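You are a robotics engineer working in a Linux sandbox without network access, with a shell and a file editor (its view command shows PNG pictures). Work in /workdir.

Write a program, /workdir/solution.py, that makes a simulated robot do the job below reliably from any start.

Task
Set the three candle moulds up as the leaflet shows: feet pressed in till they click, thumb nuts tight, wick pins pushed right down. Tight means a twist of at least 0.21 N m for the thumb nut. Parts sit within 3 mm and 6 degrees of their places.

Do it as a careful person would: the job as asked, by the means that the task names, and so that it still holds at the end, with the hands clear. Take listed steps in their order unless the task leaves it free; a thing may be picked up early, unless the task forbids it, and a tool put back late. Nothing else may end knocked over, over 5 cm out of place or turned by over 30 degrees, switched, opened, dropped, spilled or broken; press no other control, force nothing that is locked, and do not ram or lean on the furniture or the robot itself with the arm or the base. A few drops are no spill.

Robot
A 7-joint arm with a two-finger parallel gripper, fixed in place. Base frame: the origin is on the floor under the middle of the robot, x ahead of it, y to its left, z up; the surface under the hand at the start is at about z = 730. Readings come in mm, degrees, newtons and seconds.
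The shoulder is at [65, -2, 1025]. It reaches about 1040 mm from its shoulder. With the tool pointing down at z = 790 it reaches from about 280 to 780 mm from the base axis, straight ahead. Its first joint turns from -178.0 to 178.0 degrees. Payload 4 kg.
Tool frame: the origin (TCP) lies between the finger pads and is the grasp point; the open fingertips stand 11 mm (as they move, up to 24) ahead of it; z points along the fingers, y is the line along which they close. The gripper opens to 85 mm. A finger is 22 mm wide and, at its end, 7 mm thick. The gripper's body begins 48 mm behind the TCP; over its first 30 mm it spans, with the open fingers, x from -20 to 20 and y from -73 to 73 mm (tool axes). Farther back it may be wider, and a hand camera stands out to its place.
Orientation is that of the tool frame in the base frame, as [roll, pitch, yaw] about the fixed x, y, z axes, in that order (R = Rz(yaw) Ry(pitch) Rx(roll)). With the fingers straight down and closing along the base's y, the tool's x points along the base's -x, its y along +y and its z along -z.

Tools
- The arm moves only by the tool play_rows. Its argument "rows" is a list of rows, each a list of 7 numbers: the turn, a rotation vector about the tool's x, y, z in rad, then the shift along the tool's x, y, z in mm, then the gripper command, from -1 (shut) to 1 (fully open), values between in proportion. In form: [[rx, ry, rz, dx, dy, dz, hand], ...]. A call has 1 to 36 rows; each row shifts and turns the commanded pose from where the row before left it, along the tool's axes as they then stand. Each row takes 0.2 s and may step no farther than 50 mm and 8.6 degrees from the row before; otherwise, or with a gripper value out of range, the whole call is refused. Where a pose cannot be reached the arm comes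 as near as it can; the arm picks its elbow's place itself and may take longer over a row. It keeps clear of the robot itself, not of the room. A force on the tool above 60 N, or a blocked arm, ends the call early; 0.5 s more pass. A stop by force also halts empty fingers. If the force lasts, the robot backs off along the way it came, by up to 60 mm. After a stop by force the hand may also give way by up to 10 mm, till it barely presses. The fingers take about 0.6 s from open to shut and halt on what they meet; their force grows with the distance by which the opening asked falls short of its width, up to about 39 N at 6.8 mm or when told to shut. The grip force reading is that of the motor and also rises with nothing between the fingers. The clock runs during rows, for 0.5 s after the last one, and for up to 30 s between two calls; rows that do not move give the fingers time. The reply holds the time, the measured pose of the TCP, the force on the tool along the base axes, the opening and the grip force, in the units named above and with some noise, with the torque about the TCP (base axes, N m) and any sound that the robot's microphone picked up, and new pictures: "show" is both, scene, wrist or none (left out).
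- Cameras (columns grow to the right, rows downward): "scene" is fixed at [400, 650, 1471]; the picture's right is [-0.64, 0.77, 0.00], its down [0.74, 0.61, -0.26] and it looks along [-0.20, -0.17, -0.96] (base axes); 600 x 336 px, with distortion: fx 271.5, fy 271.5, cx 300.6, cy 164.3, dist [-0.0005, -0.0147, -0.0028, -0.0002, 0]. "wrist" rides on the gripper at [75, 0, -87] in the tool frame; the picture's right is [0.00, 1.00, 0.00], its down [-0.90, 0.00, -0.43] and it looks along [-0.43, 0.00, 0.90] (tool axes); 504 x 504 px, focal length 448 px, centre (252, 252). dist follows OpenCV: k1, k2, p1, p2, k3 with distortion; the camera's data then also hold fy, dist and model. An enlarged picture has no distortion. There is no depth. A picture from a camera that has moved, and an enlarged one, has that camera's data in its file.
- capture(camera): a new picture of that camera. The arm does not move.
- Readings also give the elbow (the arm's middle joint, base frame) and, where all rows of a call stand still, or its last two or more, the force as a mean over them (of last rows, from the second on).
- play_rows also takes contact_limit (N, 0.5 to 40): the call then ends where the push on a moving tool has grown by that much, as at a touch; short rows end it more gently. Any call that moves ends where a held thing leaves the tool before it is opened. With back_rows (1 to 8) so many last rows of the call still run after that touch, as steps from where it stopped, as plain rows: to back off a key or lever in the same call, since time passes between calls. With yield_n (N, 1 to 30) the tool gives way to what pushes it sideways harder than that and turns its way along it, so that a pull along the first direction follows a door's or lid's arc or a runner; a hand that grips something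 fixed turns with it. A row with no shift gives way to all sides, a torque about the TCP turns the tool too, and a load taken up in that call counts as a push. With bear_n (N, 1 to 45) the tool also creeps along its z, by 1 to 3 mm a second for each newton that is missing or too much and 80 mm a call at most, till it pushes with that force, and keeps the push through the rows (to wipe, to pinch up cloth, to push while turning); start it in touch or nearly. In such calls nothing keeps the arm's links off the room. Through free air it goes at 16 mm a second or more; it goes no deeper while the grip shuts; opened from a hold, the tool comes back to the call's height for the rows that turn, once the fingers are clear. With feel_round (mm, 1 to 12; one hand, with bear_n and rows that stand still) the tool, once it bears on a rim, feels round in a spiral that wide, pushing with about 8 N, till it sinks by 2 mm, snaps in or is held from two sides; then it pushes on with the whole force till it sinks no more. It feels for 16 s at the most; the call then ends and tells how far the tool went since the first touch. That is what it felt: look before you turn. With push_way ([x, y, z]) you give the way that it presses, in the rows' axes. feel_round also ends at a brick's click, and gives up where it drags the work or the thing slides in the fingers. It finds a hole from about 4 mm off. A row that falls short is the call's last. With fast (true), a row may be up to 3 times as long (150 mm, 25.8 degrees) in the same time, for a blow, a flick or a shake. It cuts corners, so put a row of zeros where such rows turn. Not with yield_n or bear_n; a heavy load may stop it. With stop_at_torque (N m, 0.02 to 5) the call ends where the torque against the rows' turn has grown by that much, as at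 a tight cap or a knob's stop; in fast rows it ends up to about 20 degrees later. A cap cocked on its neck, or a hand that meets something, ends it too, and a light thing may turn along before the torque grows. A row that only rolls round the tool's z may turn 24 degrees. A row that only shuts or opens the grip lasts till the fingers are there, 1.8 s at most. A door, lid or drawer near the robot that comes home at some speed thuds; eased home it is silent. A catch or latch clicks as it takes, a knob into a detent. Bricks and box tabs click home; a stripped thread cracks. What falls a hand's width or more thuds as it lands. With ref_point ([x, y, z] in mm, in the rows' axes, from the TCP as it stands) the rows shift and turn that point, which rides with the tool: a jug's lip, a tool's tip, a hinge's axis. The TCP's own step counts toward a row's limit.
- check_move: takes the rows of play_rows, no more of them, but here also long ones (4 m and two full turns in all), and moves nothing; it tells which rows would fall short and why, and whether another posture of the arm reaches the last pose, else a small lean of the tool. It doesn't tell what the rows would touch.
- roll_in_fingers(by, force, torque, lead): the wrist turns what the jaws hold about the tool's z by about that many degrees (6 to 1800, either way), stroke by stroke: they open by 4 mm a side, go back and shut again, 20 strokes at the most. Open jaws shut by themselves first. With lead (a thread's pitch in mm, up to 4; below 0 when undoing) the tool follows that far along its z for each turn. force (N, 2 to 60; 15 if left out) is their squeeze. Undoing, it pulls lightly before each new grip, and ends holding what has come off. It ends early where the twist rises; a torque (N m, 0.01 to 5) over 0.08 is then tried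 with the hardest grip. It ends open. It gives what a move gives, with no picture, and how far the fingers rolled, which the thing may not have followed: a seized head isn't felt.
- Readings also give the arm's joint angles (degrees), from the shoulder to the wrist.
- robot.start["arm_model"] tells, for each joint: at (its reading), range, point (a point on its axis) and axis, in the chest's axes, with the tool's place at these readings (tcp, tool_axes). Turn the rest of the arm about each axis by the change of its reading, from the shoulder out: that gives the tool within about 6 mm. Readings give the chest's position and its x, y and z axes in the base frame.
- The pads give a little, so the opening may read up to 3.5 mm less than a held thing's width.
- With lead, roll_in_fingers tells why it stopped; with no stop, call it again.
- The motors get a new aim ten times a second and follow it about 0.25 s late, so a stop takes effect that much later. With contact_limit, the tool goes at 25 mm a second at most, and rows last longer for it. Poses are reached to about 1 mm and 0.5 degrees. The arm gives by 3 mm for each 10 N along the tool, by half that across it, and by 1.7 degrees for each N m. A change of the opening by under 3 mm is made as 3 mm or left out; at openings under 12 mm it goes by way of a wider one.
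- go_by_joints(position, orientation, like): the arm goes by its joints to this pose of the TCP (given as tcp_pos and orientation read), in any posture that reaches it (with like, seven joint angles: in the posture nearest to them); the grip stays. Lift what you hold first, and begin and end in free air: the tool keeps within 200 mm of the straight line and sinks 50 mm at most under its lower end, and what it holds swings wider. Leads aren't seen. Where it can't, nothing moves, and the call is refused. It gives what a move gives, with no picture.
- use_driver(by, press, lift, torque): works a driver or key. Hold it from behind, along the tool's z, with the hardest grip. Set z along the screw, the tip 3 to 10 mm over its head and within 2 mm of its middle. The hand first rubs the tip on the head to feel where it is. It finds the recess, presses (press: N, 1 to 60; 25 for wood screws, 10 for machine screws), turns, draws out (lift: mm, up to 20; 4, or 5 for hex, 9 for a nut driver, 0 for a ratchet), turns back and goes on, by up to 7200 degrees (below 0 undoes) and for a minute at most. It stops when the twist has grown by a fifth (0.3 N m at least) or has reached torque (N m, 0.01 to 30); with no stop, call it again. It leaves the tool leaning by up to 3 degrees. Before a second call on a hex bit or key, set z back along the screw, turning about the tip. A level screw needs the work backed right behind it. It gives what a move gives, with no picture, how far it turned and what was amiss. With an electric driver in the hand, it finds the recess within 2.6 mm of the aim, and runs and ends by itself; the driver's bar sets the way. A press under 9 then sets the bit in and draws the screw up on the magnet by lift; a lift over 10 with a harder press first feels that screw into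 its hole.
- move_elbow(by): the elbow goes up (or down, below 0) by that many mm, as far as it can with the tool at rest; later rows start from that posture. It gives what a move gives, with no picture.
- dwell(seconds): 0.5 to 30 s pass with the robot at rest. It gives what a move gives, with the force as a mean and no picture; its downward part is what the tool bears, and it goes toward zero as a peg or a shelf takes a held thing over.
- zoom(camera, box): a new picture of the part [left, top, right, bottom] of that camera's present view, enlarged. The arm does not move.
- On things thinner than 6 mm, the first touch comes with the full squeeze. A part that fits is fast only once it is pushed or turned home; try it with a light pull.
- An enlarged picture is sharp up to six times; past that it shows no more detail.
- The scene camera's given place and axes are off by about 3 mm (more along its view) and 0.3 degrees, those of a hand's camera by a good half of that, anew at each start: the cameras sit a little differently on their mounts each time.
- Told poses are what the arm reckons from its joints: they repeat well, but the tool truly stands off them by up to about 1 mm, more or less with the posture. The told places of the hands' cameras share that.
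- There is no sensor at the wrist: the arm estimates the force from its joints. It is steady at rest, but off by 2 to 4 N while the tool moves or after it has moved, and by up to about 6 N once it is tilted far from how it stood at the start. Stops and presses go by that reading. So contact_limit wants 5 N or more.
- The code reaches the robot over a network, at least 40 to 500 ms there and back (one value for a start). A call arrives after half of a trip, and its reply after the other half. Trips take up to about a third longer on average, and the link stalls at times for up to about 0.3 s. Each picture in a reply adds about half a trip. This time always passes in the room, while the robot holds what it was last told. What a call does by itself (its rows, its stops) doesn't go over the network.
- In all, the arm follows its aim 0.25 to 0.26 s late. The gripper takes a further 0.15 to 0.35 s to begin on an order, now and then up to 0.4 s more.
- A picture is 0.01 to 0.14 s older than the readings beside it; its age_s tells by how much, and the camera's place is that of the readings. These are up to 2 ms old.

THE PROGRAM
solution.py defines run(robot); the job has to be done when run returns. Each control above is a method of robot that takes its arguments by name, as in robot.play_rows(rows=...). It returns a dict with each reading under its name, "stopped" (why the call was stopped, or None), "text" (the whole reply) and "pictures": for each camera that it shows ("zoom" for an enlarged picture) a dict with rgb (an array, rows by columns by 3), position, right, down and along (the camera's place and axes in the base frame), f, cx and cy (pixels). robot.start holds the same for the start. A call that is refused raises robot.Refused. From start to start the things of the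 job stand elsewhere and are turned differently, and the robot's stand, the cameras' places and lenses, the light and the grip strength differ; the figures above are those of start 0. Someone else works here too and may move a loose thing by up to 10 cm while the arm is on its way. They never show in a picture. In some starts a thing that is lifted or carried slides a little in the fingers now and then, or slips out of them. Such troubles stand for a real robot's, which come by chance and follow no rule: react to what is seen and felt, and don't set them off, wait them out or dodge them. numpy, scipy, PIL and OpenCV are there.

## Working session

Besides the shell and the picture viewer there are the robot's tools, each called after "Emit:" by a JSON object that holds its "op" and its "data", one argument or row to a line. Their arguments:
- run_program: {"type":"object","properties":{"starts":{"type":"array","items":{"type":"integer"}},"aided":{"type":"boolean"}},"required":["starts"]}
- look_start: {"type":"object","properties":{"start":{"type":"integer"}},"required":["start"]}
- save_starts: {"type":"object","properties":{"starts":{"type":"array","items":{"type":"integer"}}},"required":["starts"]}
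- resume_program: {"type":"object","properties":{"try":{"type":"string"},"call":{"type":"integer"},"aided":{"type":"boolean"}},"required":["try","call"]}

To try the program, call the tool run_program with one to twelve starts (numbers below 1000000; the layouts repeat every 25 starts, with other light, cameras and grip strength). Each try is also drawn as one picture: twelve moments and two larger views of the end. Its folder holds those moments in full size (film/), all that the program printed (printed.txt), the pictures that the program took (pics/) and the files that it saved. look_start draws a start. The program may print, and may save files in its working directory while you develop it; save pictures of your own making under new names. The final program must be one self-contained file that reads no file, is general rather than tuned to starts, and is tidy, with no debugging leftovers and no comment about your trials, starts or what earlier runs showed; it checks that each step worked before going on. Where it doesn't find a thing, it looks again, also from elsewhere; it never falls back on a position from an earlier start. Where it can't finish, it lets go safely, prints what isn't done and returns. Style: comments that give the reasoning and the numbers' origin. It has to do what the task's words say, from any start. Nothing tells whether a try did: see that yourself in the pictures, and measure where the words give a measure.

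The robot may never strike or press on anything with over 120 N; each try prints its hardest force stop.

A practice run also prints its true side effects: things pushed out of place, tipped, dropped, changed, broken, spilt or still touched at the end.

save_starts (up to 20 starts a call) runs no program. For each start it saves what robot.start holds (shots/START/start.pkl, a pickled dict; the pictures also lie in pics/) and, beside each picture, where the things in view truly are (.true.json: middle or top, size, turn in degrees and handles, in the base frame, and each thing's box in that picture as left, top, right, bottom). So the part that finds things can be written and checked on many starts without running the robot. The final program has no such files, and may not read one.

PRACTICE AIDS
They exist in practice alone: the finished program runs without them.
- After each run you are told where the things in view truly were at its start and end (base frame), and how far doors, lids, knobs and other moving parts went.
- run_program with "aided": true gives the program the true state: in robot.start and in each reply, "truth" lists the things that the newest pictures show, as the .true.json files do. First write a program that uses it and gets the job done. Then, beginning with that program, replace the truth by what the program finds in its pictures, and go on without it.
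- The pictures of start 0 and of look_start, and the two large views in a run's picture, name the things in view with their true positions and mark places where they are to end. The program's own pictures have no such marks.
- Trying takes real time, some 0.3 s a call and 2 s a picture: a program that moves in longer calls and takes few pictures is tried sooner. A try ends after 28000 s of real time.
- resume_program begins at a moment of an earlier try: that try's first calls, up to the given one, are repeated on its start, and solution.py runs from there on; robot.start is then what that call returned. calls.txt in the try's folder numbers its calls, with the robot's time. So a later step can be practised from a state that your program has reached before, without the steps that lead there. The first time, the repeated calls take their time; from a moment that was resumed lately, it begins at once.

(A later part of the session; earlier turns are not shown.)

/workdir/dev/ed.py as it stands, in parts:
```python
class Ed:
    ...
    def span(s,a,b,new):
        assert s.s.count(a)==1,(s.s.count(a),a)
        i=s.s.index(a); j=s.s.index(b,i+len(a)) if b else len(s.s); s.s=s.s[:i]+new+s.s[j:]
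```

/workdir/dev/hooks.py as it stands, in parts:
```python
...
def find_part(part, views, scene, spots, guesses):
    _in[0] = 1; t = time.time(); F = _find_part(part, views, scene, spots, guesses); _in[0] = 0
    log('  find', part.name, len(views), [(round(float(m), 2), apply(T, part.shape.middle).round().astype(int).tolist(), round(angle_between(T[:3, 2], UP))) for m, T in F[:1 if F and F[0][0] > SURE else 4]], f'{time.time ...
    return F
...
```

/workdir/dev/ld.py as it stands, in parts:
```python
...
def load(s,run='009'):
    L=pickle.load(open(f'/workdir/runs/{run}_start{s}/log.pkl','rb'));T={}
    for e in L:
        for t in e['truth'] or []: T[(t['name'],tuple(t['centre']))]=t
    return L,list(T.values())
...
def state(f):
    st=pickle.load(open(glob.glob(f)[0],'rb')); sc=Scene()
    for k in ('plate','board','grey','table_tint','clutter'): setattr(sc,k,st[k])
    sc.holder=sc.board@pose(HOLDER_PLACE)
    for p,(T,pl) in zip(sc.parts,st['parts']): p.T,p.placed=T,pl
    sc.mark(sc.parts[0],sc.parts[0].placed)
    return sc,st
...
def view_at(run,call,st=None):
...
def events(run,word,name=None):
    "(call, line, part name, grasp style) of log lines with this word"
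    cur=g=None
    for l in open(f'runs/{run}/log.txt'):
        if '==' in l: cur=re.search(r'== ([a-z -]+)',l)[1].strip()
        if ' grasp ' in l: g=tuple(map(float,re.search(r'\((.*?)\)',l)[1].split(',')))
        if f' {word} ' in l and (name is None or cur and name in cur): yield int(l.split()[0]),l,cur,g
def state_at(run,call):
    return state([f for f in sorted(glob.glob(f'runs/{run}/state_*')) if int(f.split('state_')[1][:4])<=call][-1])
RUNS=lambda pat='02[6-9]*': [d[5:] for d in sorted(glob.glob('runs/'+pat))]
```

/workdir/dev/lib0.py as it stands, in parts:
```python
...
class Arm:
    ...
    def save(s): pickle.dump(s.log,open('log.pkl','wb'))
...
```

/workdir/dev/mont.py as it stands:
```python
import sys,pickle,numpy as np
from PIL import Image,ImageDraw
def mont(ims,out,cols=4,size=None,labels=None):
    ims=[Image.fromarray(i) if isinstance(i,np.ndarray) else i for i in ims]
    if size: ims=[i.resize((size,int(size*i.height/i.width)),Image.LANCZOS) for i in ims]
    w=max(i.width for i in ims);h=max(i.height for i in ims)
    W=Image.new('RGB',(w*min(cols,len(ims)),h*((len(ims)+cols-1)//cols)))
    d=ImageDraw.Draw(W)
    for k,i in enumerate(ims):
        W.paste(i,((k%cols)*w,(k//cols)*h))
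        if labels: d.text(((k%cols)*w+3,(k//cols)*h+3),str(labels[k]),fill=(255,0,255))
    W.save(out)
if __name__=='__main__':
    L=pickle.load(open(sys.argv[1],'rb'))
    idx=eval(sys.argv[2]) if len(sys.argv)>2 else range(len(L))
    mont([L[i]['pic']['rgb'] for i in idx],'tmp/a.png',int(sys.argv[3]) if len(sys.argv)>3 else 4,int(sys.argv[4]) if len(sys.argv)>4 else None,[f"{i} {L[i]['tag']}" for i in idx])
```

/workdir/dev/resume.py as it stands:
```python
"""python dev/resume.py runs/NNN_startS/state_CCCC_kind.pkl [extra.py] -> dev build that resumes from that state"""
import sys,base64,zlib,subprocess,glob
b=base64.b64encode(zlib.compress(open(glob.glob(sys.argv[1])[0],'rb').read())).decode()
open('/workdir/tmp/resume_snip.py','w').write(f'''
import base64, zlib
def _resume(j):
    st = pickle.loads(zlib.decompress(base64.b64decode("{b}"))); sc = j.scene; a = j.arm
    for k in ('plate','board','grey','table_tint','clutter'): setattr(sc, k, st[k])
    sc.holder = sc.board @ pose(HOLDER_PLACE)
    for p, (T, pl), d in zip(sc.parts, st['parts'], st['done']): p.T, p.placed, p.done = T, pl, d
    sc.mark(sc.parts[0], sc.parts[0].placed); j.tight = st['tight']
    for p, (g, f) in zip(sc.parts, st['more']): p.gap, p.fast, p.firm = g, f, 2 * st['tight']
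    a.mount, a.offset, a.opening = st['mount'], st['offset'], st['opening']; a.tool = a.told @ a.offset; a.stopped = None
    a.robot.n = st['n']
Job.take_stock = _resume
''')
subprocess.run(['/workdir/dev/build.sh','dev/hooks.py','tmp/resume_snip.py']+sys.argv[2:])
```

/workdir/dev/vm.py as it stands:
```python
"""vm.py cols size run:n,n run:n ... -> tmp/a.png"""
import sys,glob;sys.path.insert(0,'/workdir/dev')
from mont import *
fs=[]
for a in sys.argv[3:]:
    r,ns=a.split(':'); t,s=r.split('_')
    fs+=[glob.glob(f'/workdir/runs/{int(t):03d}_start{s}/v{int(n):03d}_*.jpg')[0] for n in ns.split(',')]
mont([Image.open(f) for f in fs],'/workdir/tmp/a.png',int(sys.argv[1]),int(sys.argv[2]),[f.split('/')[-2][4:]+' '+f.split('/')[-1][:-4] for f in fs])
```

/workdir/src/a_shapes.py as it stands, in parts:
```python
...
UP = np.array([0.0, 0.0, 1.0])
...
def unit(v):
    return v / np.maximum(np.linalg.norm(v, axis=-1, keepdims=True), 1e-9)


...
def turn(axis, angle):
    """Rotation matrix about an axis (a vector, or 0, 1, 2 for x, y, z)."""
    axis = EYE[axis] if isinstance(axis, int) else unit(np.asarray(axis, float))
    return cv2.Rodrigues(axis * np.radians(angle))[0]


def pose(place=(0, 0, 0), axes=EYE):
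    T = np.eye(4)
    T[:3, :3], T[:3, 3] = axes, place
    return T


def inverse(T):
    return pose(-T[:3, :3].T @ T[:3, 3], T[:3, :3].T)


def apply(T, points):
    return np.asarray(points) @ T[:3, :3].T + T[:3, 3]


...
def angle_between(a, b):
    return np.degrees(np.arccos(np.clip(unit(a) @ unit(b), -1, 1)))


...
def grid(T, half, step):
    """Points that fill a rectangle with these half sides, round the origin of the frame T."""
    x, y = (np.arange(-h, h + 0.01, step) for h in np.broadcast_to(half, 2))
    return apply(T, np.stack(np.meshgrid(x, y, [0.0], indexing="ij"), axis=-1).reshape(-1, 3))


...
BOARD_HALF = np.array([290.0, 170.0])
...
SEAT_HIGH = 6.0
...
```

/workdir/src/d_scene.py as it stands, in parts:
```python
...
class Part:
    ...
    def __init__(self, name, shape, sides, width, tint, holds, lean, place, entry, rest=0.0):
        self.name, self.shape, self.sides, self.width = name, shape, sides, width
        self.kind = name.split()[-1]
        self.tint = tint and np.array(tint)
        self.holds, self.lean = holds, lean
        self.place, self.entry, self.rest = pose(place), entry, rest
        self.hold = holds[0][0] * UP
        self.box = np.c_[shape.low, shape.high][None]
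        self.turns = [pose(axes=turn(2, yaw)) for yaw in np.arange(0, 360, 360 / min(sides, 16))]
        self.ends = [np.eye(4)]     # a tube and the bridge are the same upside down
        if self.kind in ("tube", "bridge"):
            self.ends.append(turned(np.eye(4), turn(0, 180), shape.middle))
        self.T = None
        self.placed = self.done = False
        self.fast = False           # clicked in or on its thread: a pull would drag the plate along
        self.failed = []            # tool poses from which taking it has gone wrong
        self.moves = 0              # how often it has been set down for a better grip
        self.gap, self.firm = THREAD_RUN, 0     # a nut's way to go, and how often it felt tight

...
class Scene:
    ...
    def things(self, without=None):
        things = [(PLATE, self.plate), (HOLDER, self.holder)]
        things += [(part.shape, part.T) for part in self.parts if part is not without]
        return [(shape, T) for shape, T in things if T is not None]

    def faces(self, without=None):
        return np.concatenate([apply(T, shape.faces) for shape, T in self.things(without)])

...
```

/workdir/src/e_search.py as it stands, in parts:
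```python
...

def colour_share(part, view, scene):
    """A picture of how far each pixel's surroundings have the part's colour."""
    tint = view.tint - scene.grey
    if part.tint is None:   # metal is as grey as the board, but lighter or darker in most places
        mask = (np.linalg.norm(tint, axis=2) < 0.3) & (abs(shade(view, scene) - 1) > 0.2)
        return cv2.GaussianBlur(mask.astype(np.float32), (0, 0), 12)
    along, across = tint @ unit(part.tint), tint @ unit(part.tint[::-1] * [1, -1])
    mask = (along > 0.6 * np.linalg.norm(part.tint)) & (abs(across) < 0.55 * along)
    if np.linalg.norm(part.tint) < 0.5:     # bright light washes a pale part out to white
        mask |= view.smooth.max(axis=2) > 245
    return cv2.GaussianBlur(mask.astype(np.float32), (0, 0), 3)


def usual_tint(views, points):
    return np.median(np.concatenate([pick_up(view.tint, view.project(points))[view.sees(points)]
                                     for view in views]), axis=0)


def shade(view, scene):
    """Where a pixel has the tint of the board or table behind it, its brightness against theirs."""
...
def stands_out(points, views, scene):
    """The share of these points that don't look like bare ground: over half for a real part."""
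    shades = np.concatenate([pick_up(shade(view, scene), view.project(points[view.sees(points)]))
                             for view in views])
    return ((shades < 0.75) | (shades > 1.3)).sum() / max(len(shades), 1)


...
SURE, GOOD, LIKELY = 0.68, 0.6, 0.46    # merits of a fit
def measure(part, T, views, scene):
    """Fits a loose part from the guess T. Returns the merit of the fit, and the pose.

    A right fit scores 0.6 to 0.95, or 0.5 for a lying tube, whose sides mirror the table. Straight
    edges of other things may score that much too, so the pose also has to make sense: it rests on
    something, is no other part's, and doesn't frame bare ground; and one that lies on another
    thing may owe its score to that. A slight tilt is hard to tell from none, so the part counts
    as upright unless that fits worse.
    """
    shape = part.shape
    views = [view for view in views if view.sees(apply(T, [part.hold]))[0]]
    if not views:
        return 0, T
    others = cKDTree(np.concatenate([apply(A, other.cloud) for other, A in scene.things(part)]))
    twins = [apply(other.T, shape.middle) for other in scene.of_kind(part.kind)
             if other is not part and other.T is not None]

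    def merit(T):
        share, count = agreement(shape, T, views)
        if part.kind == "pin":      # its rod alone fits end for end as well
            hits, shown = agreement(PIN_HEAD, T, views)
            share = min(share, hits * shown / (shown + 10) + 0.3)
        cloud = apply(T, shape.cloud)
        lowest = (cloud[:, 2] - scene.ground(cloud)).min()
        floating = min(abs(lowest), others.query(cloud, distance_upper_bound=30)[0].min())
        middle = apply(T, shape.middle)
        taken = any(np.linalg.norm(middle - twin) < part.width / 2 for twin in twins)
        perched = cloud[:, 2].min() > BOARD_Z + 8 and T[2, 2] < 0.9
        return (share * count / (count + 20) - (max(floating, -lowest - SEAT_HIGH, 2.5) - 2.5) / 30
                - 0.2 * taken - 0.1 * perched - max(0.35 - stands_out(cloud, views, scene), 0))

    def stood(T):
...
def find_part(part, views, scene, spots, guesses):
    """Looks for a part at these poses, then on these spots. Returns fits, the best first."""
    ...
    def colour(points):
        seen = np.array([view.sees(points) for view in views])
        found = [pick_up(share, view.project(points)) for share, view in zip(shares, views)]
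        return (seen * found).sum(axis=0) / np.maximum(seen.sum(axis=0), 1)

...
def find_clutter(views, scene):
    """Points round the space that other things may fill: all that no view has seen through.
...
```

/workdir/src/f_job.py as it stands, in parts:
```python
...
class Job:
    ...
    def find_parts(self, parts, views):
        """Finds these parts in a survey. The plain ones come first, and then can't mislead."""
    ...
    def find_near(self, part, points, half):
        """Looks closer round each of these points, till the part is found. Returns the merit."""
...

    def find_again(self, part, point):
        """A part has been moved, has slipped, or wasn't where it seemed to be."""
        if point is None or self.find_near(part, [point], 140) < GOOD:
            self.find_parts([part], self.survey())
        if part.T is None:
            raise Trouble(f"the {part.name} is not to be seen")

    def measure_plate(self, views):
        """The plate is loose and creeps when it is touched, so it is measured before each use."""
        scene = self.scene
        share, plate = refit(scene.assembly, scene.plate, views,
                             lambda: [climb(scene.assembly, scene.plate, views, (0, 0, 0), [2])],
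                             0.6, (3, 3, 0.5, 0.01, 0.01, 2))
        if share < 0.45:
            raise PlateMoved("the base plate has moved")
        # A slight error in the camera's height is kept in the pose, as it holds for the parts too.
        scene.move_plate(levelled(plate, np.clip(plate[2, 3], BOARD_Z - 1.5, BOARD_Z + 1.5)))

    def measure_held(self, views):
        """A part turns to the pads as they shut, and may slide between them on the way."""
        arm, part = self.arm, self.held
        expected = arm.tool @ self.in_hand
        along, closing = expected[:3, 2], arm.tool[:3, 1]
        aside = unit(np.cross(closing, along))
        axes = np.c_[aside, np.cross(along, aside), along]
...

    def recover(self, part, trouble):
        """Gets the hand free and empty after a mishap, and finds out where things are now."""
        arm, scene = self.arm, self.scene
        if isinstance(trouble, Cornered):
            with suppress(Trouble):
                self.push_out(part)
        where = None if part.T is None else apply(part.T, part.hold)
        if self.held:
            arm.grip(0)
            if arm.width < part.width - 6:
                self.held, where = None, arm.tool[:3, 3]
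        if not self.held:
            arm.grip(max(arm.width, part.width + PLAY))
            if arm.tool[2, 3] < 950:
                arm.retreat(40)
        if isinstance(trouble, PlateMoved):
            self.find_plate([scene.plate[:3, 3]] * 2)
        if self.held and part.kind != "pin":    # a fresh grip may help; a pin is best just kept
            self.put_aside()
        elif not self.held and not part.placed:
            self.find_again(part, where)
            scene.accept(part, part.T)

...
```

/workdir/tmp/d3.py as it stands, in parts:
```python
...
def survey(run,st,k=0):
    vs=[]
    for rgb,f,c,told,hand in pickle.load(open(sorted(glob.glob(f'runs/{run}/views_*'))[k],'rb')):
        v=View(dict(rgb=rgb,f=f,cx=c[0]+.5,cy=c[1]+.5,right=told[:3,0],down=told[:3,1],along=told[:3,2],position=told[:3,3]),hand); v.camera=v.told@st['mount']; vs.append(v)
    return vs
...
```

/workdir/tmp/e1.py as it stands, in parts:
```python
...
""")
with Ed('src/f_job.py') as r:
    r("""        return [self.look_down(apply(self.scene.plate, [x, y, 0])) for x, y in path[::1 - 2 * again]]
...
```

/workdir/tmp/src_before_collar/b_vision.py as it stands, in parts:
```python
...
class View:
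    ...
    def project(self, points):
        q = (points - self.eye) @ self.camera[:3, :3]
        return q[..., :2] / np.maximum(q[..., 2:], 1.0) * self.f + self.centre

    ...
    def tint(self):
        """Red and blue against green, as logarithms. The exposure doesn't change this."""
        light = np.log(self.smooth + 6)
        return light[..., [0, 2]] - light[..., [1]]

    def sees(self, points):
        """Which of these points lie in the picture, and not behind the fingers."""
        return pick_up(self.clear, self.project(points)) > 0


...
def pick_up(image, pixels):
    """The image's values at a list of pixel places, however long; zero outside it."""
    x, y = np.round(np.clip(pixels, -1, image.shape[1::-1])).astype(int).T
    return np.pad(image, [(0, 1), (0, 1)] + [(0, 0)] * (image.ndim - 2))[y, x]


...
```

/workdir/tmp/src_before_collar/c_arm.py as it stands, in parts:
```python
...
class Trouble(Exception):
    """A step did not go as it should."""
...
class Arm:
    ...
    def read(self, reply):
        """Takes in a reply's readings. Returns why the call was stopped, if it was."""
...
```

View /workdir/tmp/a.png

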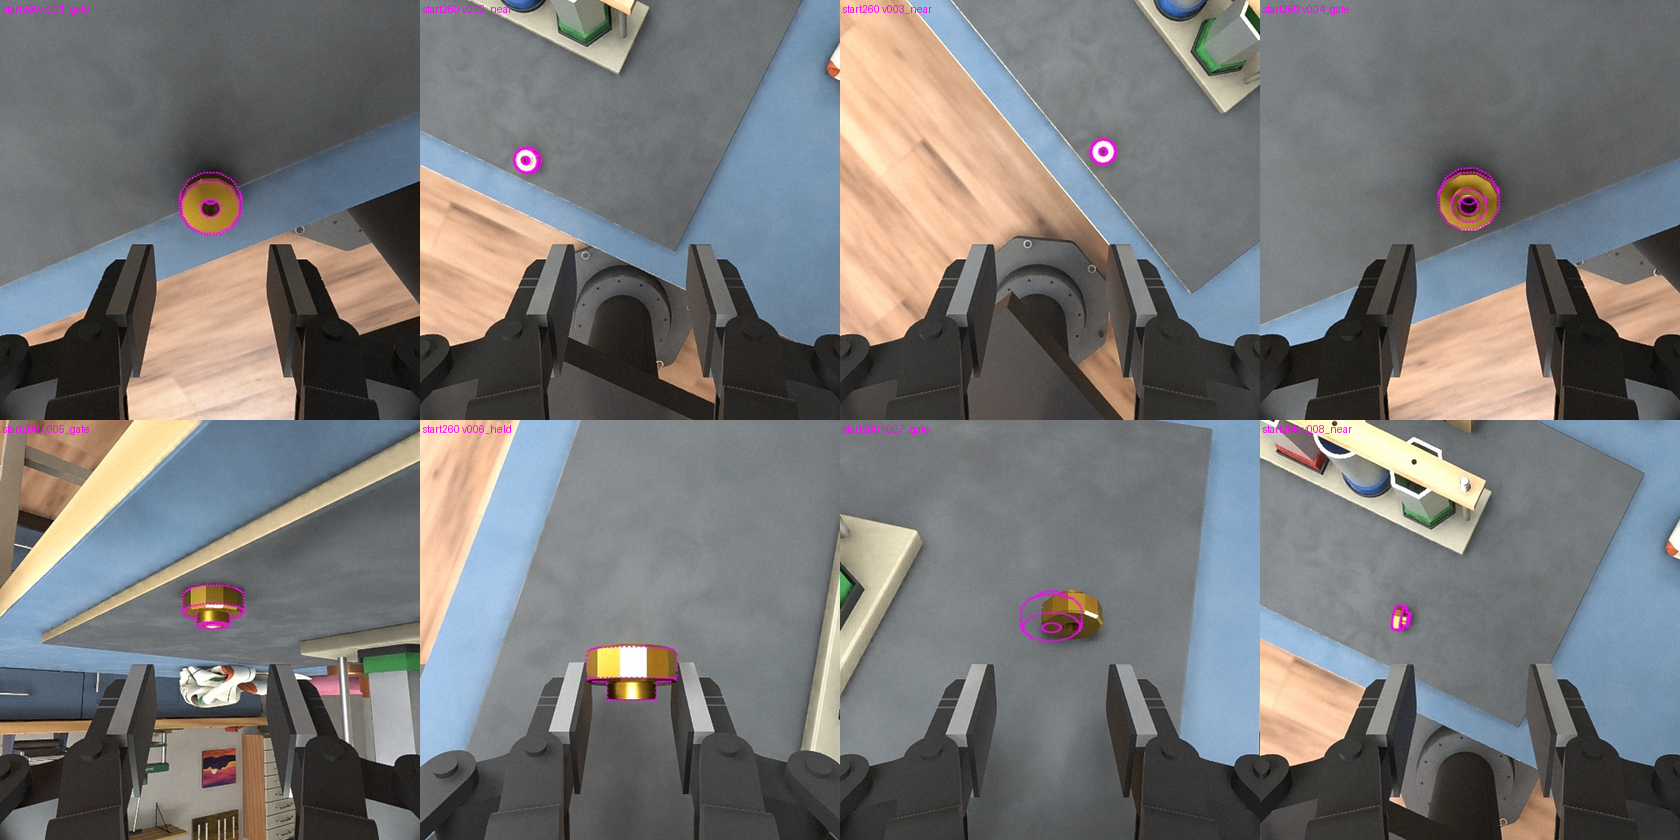

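```bash
cd /workdir && sed -n '/^class Room/,$p' src/d_scene.py
```

```text
class Room:
    """The free space, as it is with one part taken out."""

    def __init__(self, scene, without=None):
        self.scene = scene
        points = np.concatenate([apply(T, shape.cloud) for shape, T in scene.things(without)]
                                + [scene.clutter])
        self.points = points[points[:, 2] > scene.ground(points, 1) + 1]

    def gaps(self, T, boxes):
        """How far these boxes at T are above the ground, and from other things (30 mm at most)."""
        corners = box_corners(boxes)
        edges = (corners[:, [0, 1, 2, 3, 0, 1, 4, 5]] + corners[:, [4, 5, 6, 7, 2, 3, 6, 7]]) / 2
        outer = apply(T, np.concatenate([corners, edges], axis=1).reshape(-1, 3))
        low, high = boxes[..., 0], boxes[..., 1]
        points = apply(inverse(T), self.points)
        near = ((points > low.min(axis=0) - 30) & (points < high.max(axis=0) + 30)).all(axis=1)
        outside = np.maximum(abs(points[near, None] - (low + high) / 2) - (high - low) / 2, 0)
        return ((outer[:, 2] - self.scene.ground(outer, 3)).min(),
                np.sqrt((outside ** 2).sum(axis=2).min(initial=30 ** 2)))

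    def cost(self, T, width, rise, limit=np.inf):
        """How awkward it is to grip or let go at T; infinite where it would be over the limit.

        The open hand comes or goes along its axis, and the shut hand straight up by rise.
        """
        back = [backed(T, by) for by in (0, 20, 40, GATE)]
        raised = [shifted(T, height * UP) for height in np.arange(rise, 5, -25)]
        cost, least = max(map(strain, back + raised)), np.inf
        for A, opening in [(T, width)] + [(A, width + PLAY) for A in back] + [
                (A, width) for A in raised]:
            if cost + 25 / least >= limit:
                return np.inf
            above, aside = self.gaps(A, hand_boxes(opening))
            if above < 1.5 or aside < 2:
                return np.inf
            least = min(least, aside)
        return cost + 25 / least

    def best_spot(self, G, width, spots, rise):
        """Of these poses for a part held with the tool at G, the handiest, after its cost."""
        best = np.inf, None
        for least, spot in sorted(((strain(spot @ G), spot) for spot in spots), key=first):
            if least + 25 / 30 >= best[0]:
                break
            best = min(best, (self.cost(spot @ G, width, rise, best[0]), spot), key=first)
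        return best

    def free_spots(self, part, tilt=0):
        """Poses for a part on the roomiest few spots of the board within easy reach.

        A part that isn't upright has to lie so that the leaning hand can turn it further. It may
        drop the last 3 mm, since the fingers that turn a nut over stand out past it.
        """
        board = self.scene.board
        corners = apply(self.scene.plate, grid(np.eye(4), PLATE_HALF, 19.9))
        things = cKDTree(np.r_[self.points, corners][:, :2])
        points = grid(shifted(board, BOARD_THICK * UP), BOARD_HALF - 50, 20)
        merit = (np.minimum(things.query(points[:, :2])[0], 90)
                 - abs(np.linalg.norm((points - SHOULDER)[:, :2], axis=1) - 460) / 8)
        resting = rested(part, turn(0, tilt))
        onward = [grasp for grasp in part.grasps if abs(abs(grasp.pitch) - tilt + 45) < 8
                  and abs((resting @ grasp.T)[2, 1]) < 0.01 and apply(
                      resting @ grasp.T, box_corners(hand_boxes(grasp.width)))[..., 2].min() > 1.5]
        onward = sorted(onward, key=lambda grasp: grasp.cost)[:4]
        spots = []
        while len(spots) < 60 and merit.max() > -np.inf:
            point = points[merit.argmax()]
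            merit[np.linalg.norm(points - point, axis=1) < 35] = -np.inf
            for yaw in range(0, 360, 15):
                T = pose(point, board[:3, :3] @ turn(2, yaw)) @ resting
                cloud = apply(T, part.shape.cloud[::3])
                if (things.query(cloud[:, :2])[0].min() > 20
                        and (abs(apply(inverse(board), cloud)[:, :2]) < BOARD_HALF - 10).all()
                        and (not tilt or any(self.cost(T @ grasp.T, grasp.width, LIFT, 10) < np.inf
                                             for grasp in onward))):
                    spots.append(T)
        return [shifted(T @ spin, 3 * UP) for T in spots for spin in part.turns] if tilt else spots

    def plan(self, part, spots, rise, direct):
        """The best way to take a part to one of these poses.

        Returns the cost of taking it, that of setting it down, the part's pose and the grasp.
        """
        options, poses = [], [part.T @ end for end in part.ends]
        if part.sides == ROUND and abs(part.T[2, 2]) < 0.5:     # rolled so that the pads are level
            poses = [T @ pose(axes=turn(2, heading(T[2]) + roll))
                     for T in poses for roll in (0, -7.5, 7.5)]
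        for T, grasp in itertools.product(poses, part.grasps):
            tool = T @ grasp.T
            if (grasp.direct or not direct) and (least := strain(tool)) < np.inf:
                again = sum(turn_between(tool, other) < 25 for other in part.failed)
                options.append((least, grasp.cost + 3 * again, T, grasp))
        best, settings = (np.inf, 0, None, None), {}
        for least, extra, T, grasp in sorted(options, key=lambda option: sum(option[:2])):
            setting = settings.get(grasp.style, 25 / 30)
            if least + extra + setting + 25 / 30 >= sum(best[:2]):
                continue
            taking = extra + self.cost(T @ grasp.T, grasp.width, LIFT,
                                       sum(best[:2]) - extra - setting)
            if taking < np.inf:
                if grasp.style not in settings:
                    settings[grasp.style] = self.best_spot(grasp.T, grasp.width, spots, rise)[0]
                best = min(best, (taking, settings[grasp.style], T, grasp),
                           key=lambda option: sum(option[:2]))
        return best

    def ways_out(self, part):
        """Straight ways along which a part can slide to more room, the best first."""
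        scene, things, from_above = self.scene, cKDTree(self.points), cKDTree(self.points[:, :2])
        cloud, hold = apply(part.T, part.shape.cloud), apply(part.T, part.hold)

        def touching(way):
            return ((things.query(cloud + way, distance_upper_bound=3)[0] < 3)
                    | (cloud[:, 2] < scene.ground(cloud + way) - 2)).sum()

        def merit(way):
            return (min(from_above.query((hold + way)[:2])[0], 100) - np.linalg.norm(way) / 20
                    - max(np.linalg.norm((hold + way - SHOULDER)[:2]) - 560, 0) / 8)

        # Pushed any way but along its length, a lying part would roll or swing round.
        axis, ways = part.T[:3, 0 if part.kind == "bridge" else 2], []
        for angle in (0, -12, 12, 180) if abs(axis[2]) < 0.5 else range(0, 360, 30):
            for way in np.outer(range(10, 330, 10), turn(2, heading(axis) + angle)[:, 0]):
                # It stays on its level, and away from the table's edge in front of the board.
                if (touching(way) > touching(0) + 3
                        or np.ptp(scene.ground(np.array([hold, hold + way]), -10)) > 1
                        or apply(inverse(scene.board), hold + way)[1] < 30 - BOARD_HALF[1]):
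                    break
                ways.append(way)
        return sorted((way for way in ways if merit(way) > merit(0 * way) + 5), key=merit)[::-1]

    def plan_push(self, part):
        """Where to set the shut fingertips down behind a part, and the way to push it out.

        For a pin they come down over its rod, and catch its head by the shoulder.
        """
        pin, cloud = part.kind == "pin", apply(part.T, part.shape.cloud)
        tip = apply(part.T, part.hold if pin else part.shape.middle)
        tip[2] = tip[2] + 3 if pin else cloud[:, 2].min() + 6
        body, boxes = Room(self.scene), hand_boxes(0)
        body.points = cloud[cloud[:, 2] > tip[2]]

        def cost(T):
            if (least := strain(T)) == np.inf:
                return least
            gap = min(min(self.gaps(backed(T, by), boxes)) for by in (0, 20, 40, GATE))
            return least + 25 / gap if gap > 2 else np.inf

        @cache
        def hands(angle):
            frame, found = pose(tip, turn(2, angle)), []
            for twist, askew, roll, pitch, aside in itertools.product(
                    range(0, 360, 90), (0, -25, 25), range(-24, 25, 8), range(-16, 17, 8),
                    (0, -8, 8)):
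                R = turn(0, roll) @ turn(1, pitch) @ turn(2, twist + askew) @ DOWN
                T = backed(frame @ pose([0, aside, 0], R), fingertip(0))
                while strain(T) < np.inf and body.gaps(T, boxes)[1] < PLAY / 2:
                    T = shifted(T, -4 * frame[:3, 0])
                found.append((cost(T) + abs(askew) / 6 + abs(pitch) / 3 + abs(aside) / 3, T))
            return [T for least, T in sorted(found, key=first)[:12] if least < np.inf]

        for way in self.ways_out(part):
            for T in hands(round(heading(way))):
                if all(cost(shifted(T, share * way)) < np.inf for share in np.linspace(1, 0, 16)):
                    return T, way
        raise Trouble(f"the {part.name} can't be pushed out")

    def route(self, start, roll, goal, opening, load=None):
        """The lowest way from start to goal that keeps clear: up, across and down.

        load is a held part's pose in the tool and its box. Each leg ends with a rest, since the
        arm follows a quarter of a second late and would cut the corner.
        """
        def gap(T):
            return min(*self.gaps(T, hand_boxes(opening)),
                       *(self.gaps(T @ load[0], load[1]) if load else [np.inf]))

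        a, b = to_course(start, roll), to_course(goal)
        needs = min(gap(start) - 1, ROOMY), ROOMY, min(gap(goal) - 1, ROOMY)
        best = -np.inf, None
        for rise in range(0, 280, 15):
            top = max(a[2], b[2]) + rise
            corners = [a] + [within_reach(np.r_[c[:2], top, c[3:]]) for c in (a, b)] + [b]
            legs = [steps_between(p, q) for p, q in itertools.pairwise(corners)]
            spare = min(gap(T) - need for leg, need in zip(legs, needs) for T in leg)
            if spare > best[0]:
                best = spare, [T for leg in legs for T in leg + leg[-1:]]
            if spare >= 0:
                break
        if best[0] < -ROOMY / 2:
            raise Trouble("no free way")
        return best[1]
```

```bash
cd /workdir && python dev/vm.py 4 440 59_260:9,10,11,15; ls runs/0[2-5]*/views_* | grep -v "views_00[0-3]" | tr '\n' ' '; grep -n "views_" dev/hooks.py; sed -n '/^def find_clutter/,$p' src/e_search.py | tail -8; grep -n "^def grid" -A8 src/*.py
```

```text
runs/028_start115/views_0428.pkl runs/028_start115/views_0460.pkl runs/028_start115/views_0493.pkl runs/028_start115/views_0525.pkl runs/028_start115/views_0558.pkl runs/028_start115/views_0590.pkl runs/028_start115/views_0623.pkl runs/028_start115/views_0655.pkl runs/028_start115/views_0688.pkl runs/028_start124/views_0424.pkl runs/028_start124/views_0456.pkl runs/028_start124/views_0485.pkl runs/028_start124/views_0533.pkl runs/028_start124/views_0561.pkl runs/029_start140/views_0204.pkl runs/029_start140/views_0236.pkl runs/029_start140/views_0269.pkl runs/029_start140/views_0301.pkl runs/029_start140/views_0334.pkl runs/029_start140/views_0366.pkl runs/029_start140/views_0441.pkl runs/029_start140/views_0473.pkl runs/029_start140/views_0506.pkl runs/029_start140/views_0556.pkl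 runs/029_start140/views_0588.pkl runs/029_start140/views_0621.pkl runs/043_start237/views_0216.pkl runs/043_start237/views_0253.pkl runs/043_start237/views_0290.pkl runs/043_start237/views_0322.pkl runs/043_start237/views_0359.pkl runs/043_start237/views_0420.pkl runs/043_start237/views_0457.pkl runs/043_start237/views_0494.pkl runs/043_start237/views_0526.pkl runs/047_start211/views_0244.pkl runs/049_start216/views_0686.pkl runs/049_start216/views_0726.pkl runs/049_start216/views_0757.pkl runs/049_start216/views_0788.pkl runs/049_start216/views_0819.pkl runs/049_start216/views_0850.pkl runs/050_start216/views_0825.pkl runs/050_start216/views_0894.pkl runs/050_start216/views_0934.pkl runs/050_start216/views_0975.pkl runs/050_start216/views_1015.pkl runs/050_start216/views_1060.pkl runs/050_start216/views_1100.pkl runs/054_start210/views_0859.pkl runs/054_start210/views_0899.pkl runs/054_start210/views_0944.pkl runs/054_start210/views_0984.pkl runs/054_start210/views_1025.pkl runs/059_start260/views_0393.pkl 62:    pickle.dump([(v.rgb, v.f, v.centre, v.told, v.hand) for v in views], open(f'views_{j.arm.robot.n:04d}.pkl', 'wb'))
        free = cv2.dilate(free, np.ones((3, 3))) * view.clear
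        empty |= np.linalg.norm(points - view.eye, axis=1) < pick_up(free, view.project(points))
    known = cKDTree(np.concatenate([apply(T, shape.cloud) for shape, T in scene.things()]))
    empty |= known.query(points, distance_upper_bound=12)[0] < 12
    filled[filled] = ~empty
    solid = ndimage.binary_opening(filled, np.ones((2, 2, 1)))
    shell = solid & ~ndimage.binary_erosion(solid, border_value=1)
    return apply(scene.board, np.stack([u, v, h], axis=-1)[shell])
src/a_shapes.py:101:def grid(T, half, step):
src/a_shapes.py-102-    """Points that fill a rectangle with these half sides, round the origin of the frame T."""
src/a_shapes.py-103-    x, y = (np.arange(-h, h + 0.01, step) for h in np.broadcast_to(half, 2))
src/a_shapes.py-104-    return apply(T, np.stack(np.meshgrid(x, y, [0.0], indexing="ij"), axis=-1).reshape(-1, 3))
src/a_shapes.py-105-
src/a_shapes.py-106-
src/a_shapes.py-107-# ------------------------------------------------------------------------------------------------
src/a_shapes.py-108-# Shapes. All sizes were measured in enlarged pictures of the parts, to about 0.2 mm. A shape's
src/a_shapes.py-109-# origin is the middle of its underside, as it stands in the finished set.
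```

View /workdir/tmp/a.png

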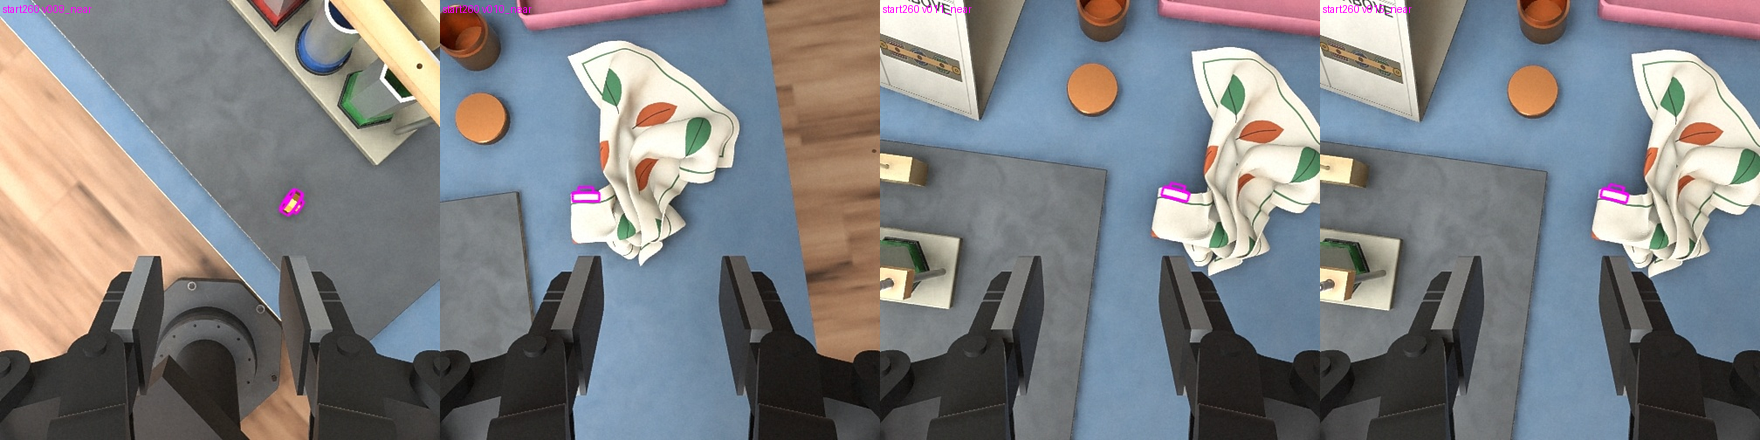

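```bash
cd /workdir && cat > tmp/c1.py <<'EOF'
exec(open('tmp/d3.py').read().split('for run in')[0])
def tinted(part,T,views,sc):
    pts=apply(T,part.shape.cloud); t=np.concatenate([pick_up(v.tint,v.project(pts[v.sees(pts)])) for v in views])-sc.grey
    along,across=t@unit(part.tint),t@unit(part.tint[::-1]*[1,-1])
    return ((along>0.6*np.linalg.norm(part.tint))&(abs(across)<0.55*along)).mean()
res={}
for run in RUNS('0[2-5][3789]*'):
    if not glob.glob(f'runs/{run}/views_00[0-3]*') or int(run[:3])<27: continue
    try: sc,st=state(sorted(glob.glob(f'runs/{run}/state_*'))[0]); vs=survey(run,st)
    except Exception as e: continue
    for p in sc.parts:
        if p.tint is not None and p.T is not None: res.setdefault(p.name,[]).append(tinted(p,p.T,vs,sc))
for k,v in res.items(): print(k,len(v),np.percentile(v,[0,2,10,50]))
out=pickle.load(open('tmp/nutfits.pkl','rb')); g=[]
for run,call,tilt,s,su,ca,cb,T,U in out[::2]:
    sc,st=state_at(run,call); g.append(tinted(sc.parts[7],T,[view_at(run,call,st)],sc))
print('gates',np.percentile(g,[0,2,5,10,50]))
sc,st=state('runs/059_start260/state_0413*'); nut=sc.parts[8]; run='059_start260'
print('false',tinted(nut,nut.T,survey(run,st),sc),tinted(nut,nut.T,[view_at(run,c,st) for c in (410,413)],sc))
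print('glare',tinted(nut,pose([376,287,734]),[view_at(run,c,st) for c in (347,350)],sc))
print('side',tinted(nut,pose([413,264,754],turn(0,90))@pose(-8*UP),[view_at(run,c,st) for c in (375,377)],sc))
EOF
python tmp/c1.py
```

```text
square foot 80 [0.79 0.82 0.89 0.91]
round foot 80 [0.75 0.81 0.83 0.86]
six-sided foot 80 [0.75 0.84 0.87 0.89]
bridge 80 [0.27 0.43 0.89 0.99]
thumb nut 160 [0.13 0.28 0.38 0.65]
wick pin 240 [0.86 0.9  0.94 0.97]
gates [0.35 0.42 0.7  0.84 0.92]
false 0.0 0.0
glare 0.05585106382978723
side 0.7101063829787234
```

```bash
cd /workdir && python - <<'EOF'
import sys; sys.path.insert(0,'dev')
from ed import Ed
with Ed('src/e_search.py') as r:
    r.span('''def colour_share(part, view, scene):''','''def usual_tint''','''def coloured(part, tint):
    """Which of these tints, taken against the board's grey, are the part's."""
    along, across = tint @ unit(part.tint), tint @ unit(part.tint[::-1] * [1, -1])
    return (along > 0.6 * np.linalg.norm(part.tint)) & (abs(across) < 0.55 * along)


def colour_share(part, view, scene):
    """A picture of how far each pixel's surroundings have the part's colour."""
    tint = view.tint - scene.grey
    if part.tint is None:   # metal is as grey as the board, but lighter or darker in most places
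        mask = (np.linalg.norm(tint, axis=2) < 0.3) & (abs(shade(view, scene) - 1) > 0.2)
        return cv2.GaussianBlur(mask.astype(np.float32), (0, 0), 12)
    mask = coloured(part, tint)
    if np.linalg.norm(part.tint) < 0.5:     # bright light washes a pale part's top out to white
        mask |= view.smooth.max(axis=2) > 245
    return cv2.GaussianBlur(mask.astype(np.float32), (0, 0), 3)


''')
    r('''    something, is no other part's, and doesn't frame bare ground; and one that lies on another
    thing may owe its score to that. A slight tilt is hard to tell from none, so the part counts
    as upright unless that fits worse.
''','''    something, is no other part's, and doesn't frame bare ground; one that lies on another thing
    may owe its score to that; and on its side, a part shows its colour in any light. A slight tilt
    is hard to tell from none, so the part counts as upright unless that fits worse.
''')
    r('''             if other is not part and other.T is not None]

''','''             if other is not part and other.T is not None] + part.doubted

''')
    r('''        return (share * count / (count + 20) - (max(floating, -lowest - SEAT_HIGH, 2.5) - 2.5) / 30
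                - 0.2 * taken - 0.1 * perched - max(0.35 - stands_out(cloud, views, scene), 0))
''','''        pale = part.tint is not None and abs(T[2, 2]) < 0.9 and all(
            coloured(part, pick_up(view.tint, view.project(cloud)) - scene.grey).mean() < 0.1
            for view in views)
        return (share * count / (count + 20) - (max(floating, -lowest - SEAT_HIGH, 2.5) - 2.5) / 30
                - 0.2 * (taken + pale) - 0.1 * perched
                - max(0.35 - stands_out(cloud, views, scene), 0))
''')
with Ed('src/d_scene.py') as r:
    r('''        self.moves = 0 ''','''        self.doubted = []           # places where something else may have been taken for it
        self.moves = 0 ''')
with Ed('src/f_job.py') as r:
    r.span('''    def find_again(self, part, point):''','''    def measure_plate''','''    def find_again(self, part, point):
        """A part has been moved, has slipped, or wasn't where it seemed to be.

        Most often it is still near this point; so a fit within 30 mm of that needs less merit.
        """
        merit = 0 if point is None else self.find_near(part, [point], 140)
        if merit > LIKELY and np.linalg.norm(apply(part.T, part.hold) - point) < 30:
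            merit += 0.08
        if merit < GOOD:
            views = self.survey()
            self.find_parts([part], views)
            self.scene.clutter = find_clutter(views, self.scene)    # it may have been among that
        if part.T is None:
            raise Trouble(f"the {part.name} is not to be seen")

    def find_elsewhere(self, part):
        """Searches for a part anew, and prefers other finds to the one that has led nowhere."""
        part.doubted, part.T = [apply(part.T, part.shape.middle)], None
        try:
            self.find_again(part, None)
        finally:
            part.doubted = []

''')
    r('''    def recover(self, part, trouble):
        """Gets the hand free and empty after a mishap, and finds out where things are now."""
''','''    def recover(self, part, trouble, doubt):
        """Gets the hand free and empty after a mishap, and finds out where things are now.

        With doubt, a part that has not been in the fingers may be something else altogether.
        """
''')
EOF
grep -n "def recover" -A50 src/f_job.py | head -60; grep -n "recover\|find_again\|find_near" dev/hooks.py
```

```text
528:    def recover(self, part, trouble, doubt):
529-        """Gets the hand free and empty after a mishap, and finds out where things are now.
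530-
531-        With doubt, a part that has not been in the fingers may be something else altogether.
532-        """
533-        arm, scene = self.arm, self.scene
534-        if isinstance(trouble, Cornered):
535-            with suppress(Trouble):
536-                self.push_out(part)
537-        where = None if part.T is None else apply(part.T, part.hold)
538-        if self.held:
539-            arm.grip(0)
540-            if arm.width < part.width - 6:
541-                self.held, where = None, arm.tool[:3, 3]
542-        if not self.held:
543-            arm.grip(max(arm.width, part.width + PLAY))
544-            if arm.tool[2, 3] < 950:
545-                arm.retreat(40)
546-        if isinstance(trouble, PlateMoved):
547-            self.find_plate([scene.plate[:3, 3]] * 2)
548-        if self.held and part.kind != "pin":    # a fresh grip may help; a pin is best just kept
549-            self.put_aside()
550-        elif not self.held and not part.placed:
551-            self.find_again(part, where)
552-            scene.accept(part, part.T)
553-
554-    def attend_to(self, part, step):
555-        """Does a step, and tries again after mishaps. Returns whether it got done."""
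556-        for _ in range(5):
557-            try:
558-                step()
559-                return True
560-            except (Trouble, self.arm.robot.Refused) as trouble:
561-                print(f"Trouble: {trouble}.")
562-                with suppress(Trouble, self.arm.robot.Refused):
563-                    self.recover(part, trouble)
564-        return False
565-
566-    def finish(self, part):
567-        """Takes a part from whatever stage it is at to the end of its step."""
568-        if self.held:
569-            self.put_in(part)
570-            self.inspect(part)
571-        elif not part.placed:
572-            if part.T is None:
573-                self.find_again(part, None)
574-            self.install(part)
575-        self.seat(part)
576-
577-    def work(self):
578-        """Goes through the leaflet's steps, each only once the one before is complete."""
68:_wrap(Job, 'recover', None, lambda j, p, t: log('!! TROUBLE', repr(t), ' < '.join(f'{f.name}:{f.lineno}' for f in traceback.extract_tb(t.__traceback__)[::-1] if f.name != 'new')))
```

```bash
cd /workdir && python - <<'EOF'
import sys; sys.path.insert(0,'dev')
from ed import Ed
with Ed('src/f_job.py') as r:
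    r('''    def recover(self, part, trouble, doubt):
        """Gets the hand free and empty after a mishap, and finds out where things are now.

        With doubt, a part that has not been in the fingers may be something else altogether.
        """
        arm, scene = self.arm, self.scene
''','''    def recover(self, part, trouble):
        """Gets the hand free and empty after a mishap, and finds out where things are now."""
        arm, scene = self.arm, self.scene
        part.mishaps += 1
''')
    r('''        elif not self.held and not part.placed:
            self.find_again(part, where)
''','''        elif not self.held and not part.placed:
            if part.mishaps % 3 == 0 and part.T is not None:
                self.find_elsewhere(part)
            else:
                self.find_again(part, where)
''')
    r('''        self.held, self.in_hand, self.origin = part, inverse(grasp.T), part.T
''','''        self.held, self.in_hand, self.origin = part, inverse(grasp.T), part.T
        part.mishaps = 0
''')
with Ed('src/d_scene.py') as r:
    r('''        self.doubted = []  ''','''        self.mishaps = 0            # since it was last in the fingers
        self.doubted = []  ''')
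EOF
cat > tmp/c2.py <<'EOF'
exec(open('tmp/d3.py').read().split('for run in')[0])
ims=[]
for run,call,i in (('059_start260',393,8),('054_start210',859,None),('050_start216',825,None),('047_start211',244,None),('043_start237',216,None),('029_start140',204,None)):
    sc,st=state_at(run,call); k=[int(f[-8:-4]) for f in sorted(glob.glob(f'runs/{run}/views_*'))].index(call); vs=survey(run,st,k)
    name=[cur for c,l,cur,g in events(run,'TROUBLE') if c<=call][-1]
    p=[p for p,d in zip(sc.parts,st['done']) if p.name==name and not d][0] if i is None else sc.parts[i]
    p.T=None
    for v in vs: v.cover=np.r_[v.hand,sc.faces(p)]
    t=time.time(); F=find_part(p,vs,sc,grid(sc.board @ pose([0, 40, 0]), BOARD_HALF + [160, 95], 4),[])
    print(run,p.name,[(round(m,2),apply(T,p.shape.middle).round(),round(angle_between(T[:3,2],UP))) for m,T in F[:4]],f'{time.time()-t:.0f}s')
    p.T=F[0][1] if F[0][0]>LIKELY else None
    new=find_clutter(vs,sc); old=sc.clutter
    extra=new[cKDTree(old).query(new)[0]>15]; print(len(old),len(new),len(extra),flush=True)
    im=np.full((400,560,3),255,np.uint8); P=lambda X:np.round(apply(inverse(sc.board),X)[:,:2]*[.5,-.5]+[270,260]).astype(int)
    for X,c in ((new,(200,200,200)),(np.concatenate([apply(T,s.cloud) for s,T in sc.things()]),(0,0,255)),(extra,(255,0,0))):
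        for q in P(X): cv2.circle(im,tuple(q),1,c,-1)
    ims.append(im)
Image.fromarray(np.vstack([np.hstack(ims[:3]),np.hstack(ims[3:])])).save('tmp/a.png')
EOF
timeout 570 python tmp/c2.py
```

```text
059_start260 thumb nut [(np.float64(0.63), array([413., 264., 754.]), 89), (np.float64(0.5), array([552., 493., 870.]), 4), (np.float64(0.48), array([674.,  -1., 744.]), 94), (np.float64(0.47), array([552., 493., 869.]), 4)] 7s
15321 15217 202
054_start210 wick pin [(np.float64(0.42), array([531., 419., 817.]), 0), (np.float64(0.42), array([312., 745., 738.]), 90), (np.float64(0.42), array([312., 745., 738.]), 90), (np.float64(0.42), array([312., 745., 738.]), 90)] 14s
15198 15354 334
050_start216 wick pin [(np.float64(0.47), array([616., 656., 791.]), 0), (np.float64(0.46), array([534., 168., 817.]), 0), (np.float64(0.46), array([617., 668., 790.]), 180), (np.float64(0.45), array([541., 320., 817.]), 0)] 16s
14640 14861 208
047_start211 six-sided tube [(np.float64(0.58), array([547., -20., 754.]), 87), (np.float64(0.58), array([547., -20., 754.]), 87), (np.float64(0.55), array([547., -20., 754.]), 87), (np.float64(0.55), array([547., -20., 754.]), 87)] 33s
15550 15282 160
043_start237 round tube [(np.float64(0.83), array([349., 436., 793.]), 0), (np.float64(0.6), array([551.,  31., 754.]), 87), (np.float64(0.6), array([551.,  31., 754.]), 87), (np.float64(0.4), array([711., 254., 754.]), 88)] 10s
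15261 15322 186
029_start140 round tube [(np.float64(0.63), array([455.,   2., 760.]), 83), (np.float64(0.63), array([455.,   2., 760.]), 83), (np.float64(0.55), array([640., -69., 754.]), 87), (np.float64(0.55), array([640., -69., 754.]), 87)] 25s
16229 16077 60
```

View /workdir/tmp/a.png

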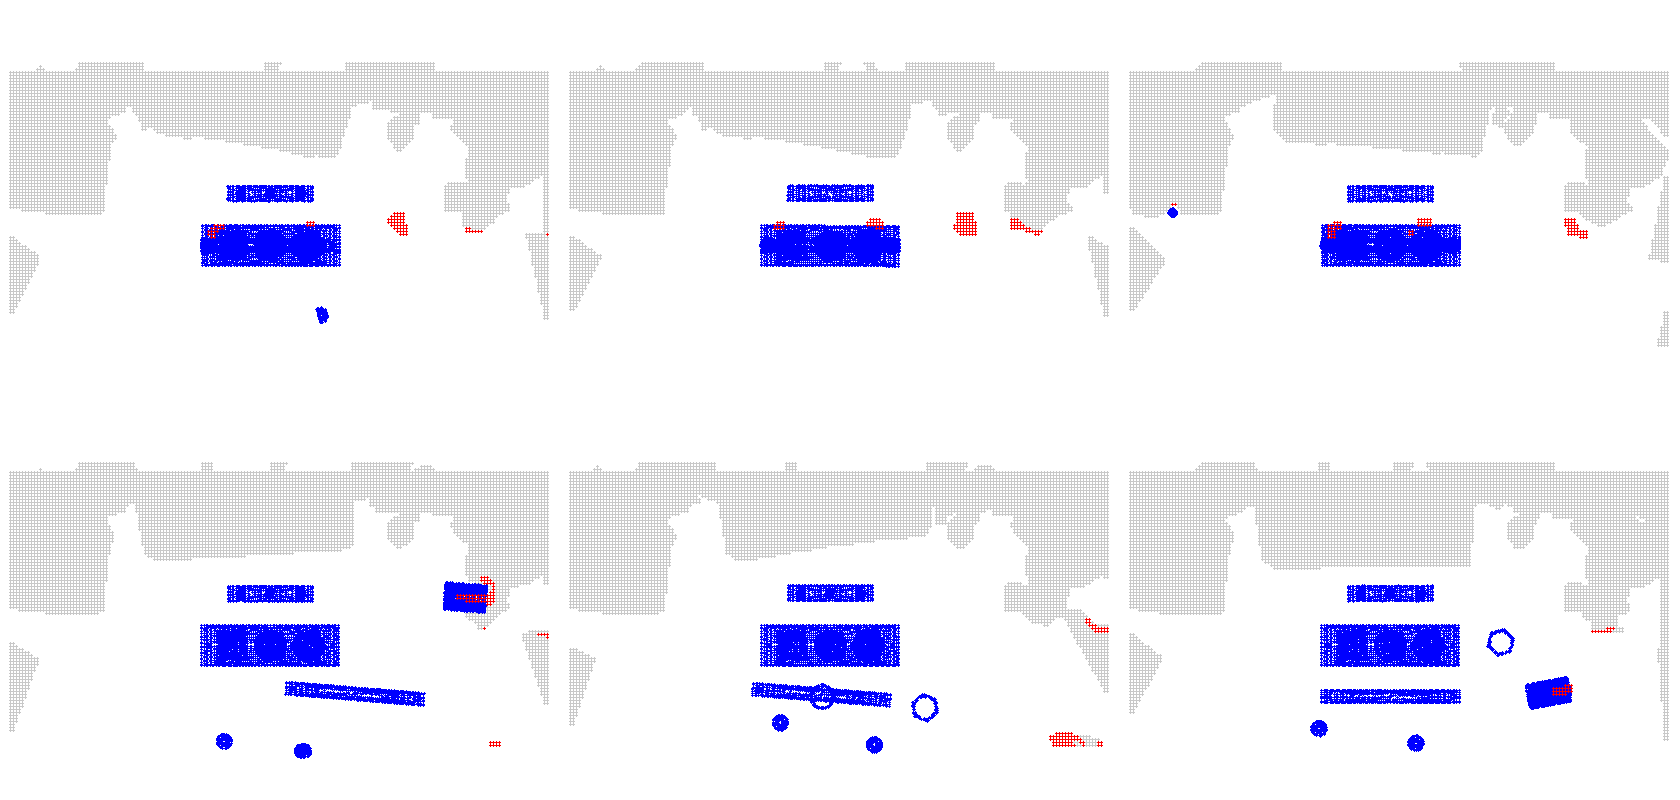

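```bash
cd /workdir && python - <<'EOF'
import sys; sys.path.insert(0,'dev')
from ed import Ed
with Ed('src/f_job.py') as r:
    r('''            views = self.survey()
            self.find_parts([part], views)
            self.scene.clutter = find_clutter(views, self.scene)    # it may have been among that
        if part.T is None:
            raise Trouble(f"the {part.name} is not to be seen")
''','''            self.find_parts([part], self.survey())
        if part.T is None:
            raise Trouble(f"the {part.name} is not to be seen")
        self.scene.claim(part)
''')
with Ed('src/d_scene.py') as r:
    r('''    def places(self, part):''','''    def claim(self, part):
        """A part that was overlooked at first counts as clutter. Such a lone patch is forgotten."""
        away = cKDTree(apply(part.T, part.shape.cloud)[:, :2]).query(self.clutter[:, :2])[0]
        if not ((away > 20) & (away < 32)).any():
            self.clutter = self.clutter[away > 20]

    def places(self, part):''')
EOF
cat > tmp/c3.py <<'EOF'
exec(open('tmp/d3.py').read().split('for run in')[0])
for run in ('058_start260','057_start252','057_start255'):
    sc,st=state(sorted(glob.glob(f'runs/{run}/state_*'))[0]); vs=survey(run,st); n0=len(sc.clutter)
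    for p in sc.parts[:9:2]+[sc.parts[7]]:
        T,p.T=p.T,None; sc.clutter=find_clutter(vs,sc); n1=len(sc.clutter); p.T=T; sc.claim(p)
        print(run,p.name,n0,n1-n0,len(sc.clutter)-n0,flush=True)
EOF
python tmp/c3.py; awk 'length>100' src/*.py; python dev/resume.py runs/058_start260/state_0333_nut.pkl
```

```text
058_start260 square foot 15321 242 0
058_start260 six-sided foot 15321 244 0
058_start260 round tube 15321 0 0
058_start260 bridge 15321 760 0
058_start260 thumb nut 15321 38 0
058_start260 thumb nut 15321 73 0
057_start252 square foot 15017 200 0
057_start252 six-sided foot 15017 274 0
057_start252 round tube 15017 0 0
057_start252 bridge 15017 781 0
057_start252 thumb nut 15017 62 0
057_start252 thumb nut 15017 0 0
057_start255 square foot 15280 300 0
057_start255 six-sided foot 15280 254 0
057_start255 round tube 15280 0 0
057_start255 bridge 15280 689 0
057_start255 thumb nut 15280 53 0
057_start255 thumb nut 15280 76 0
```

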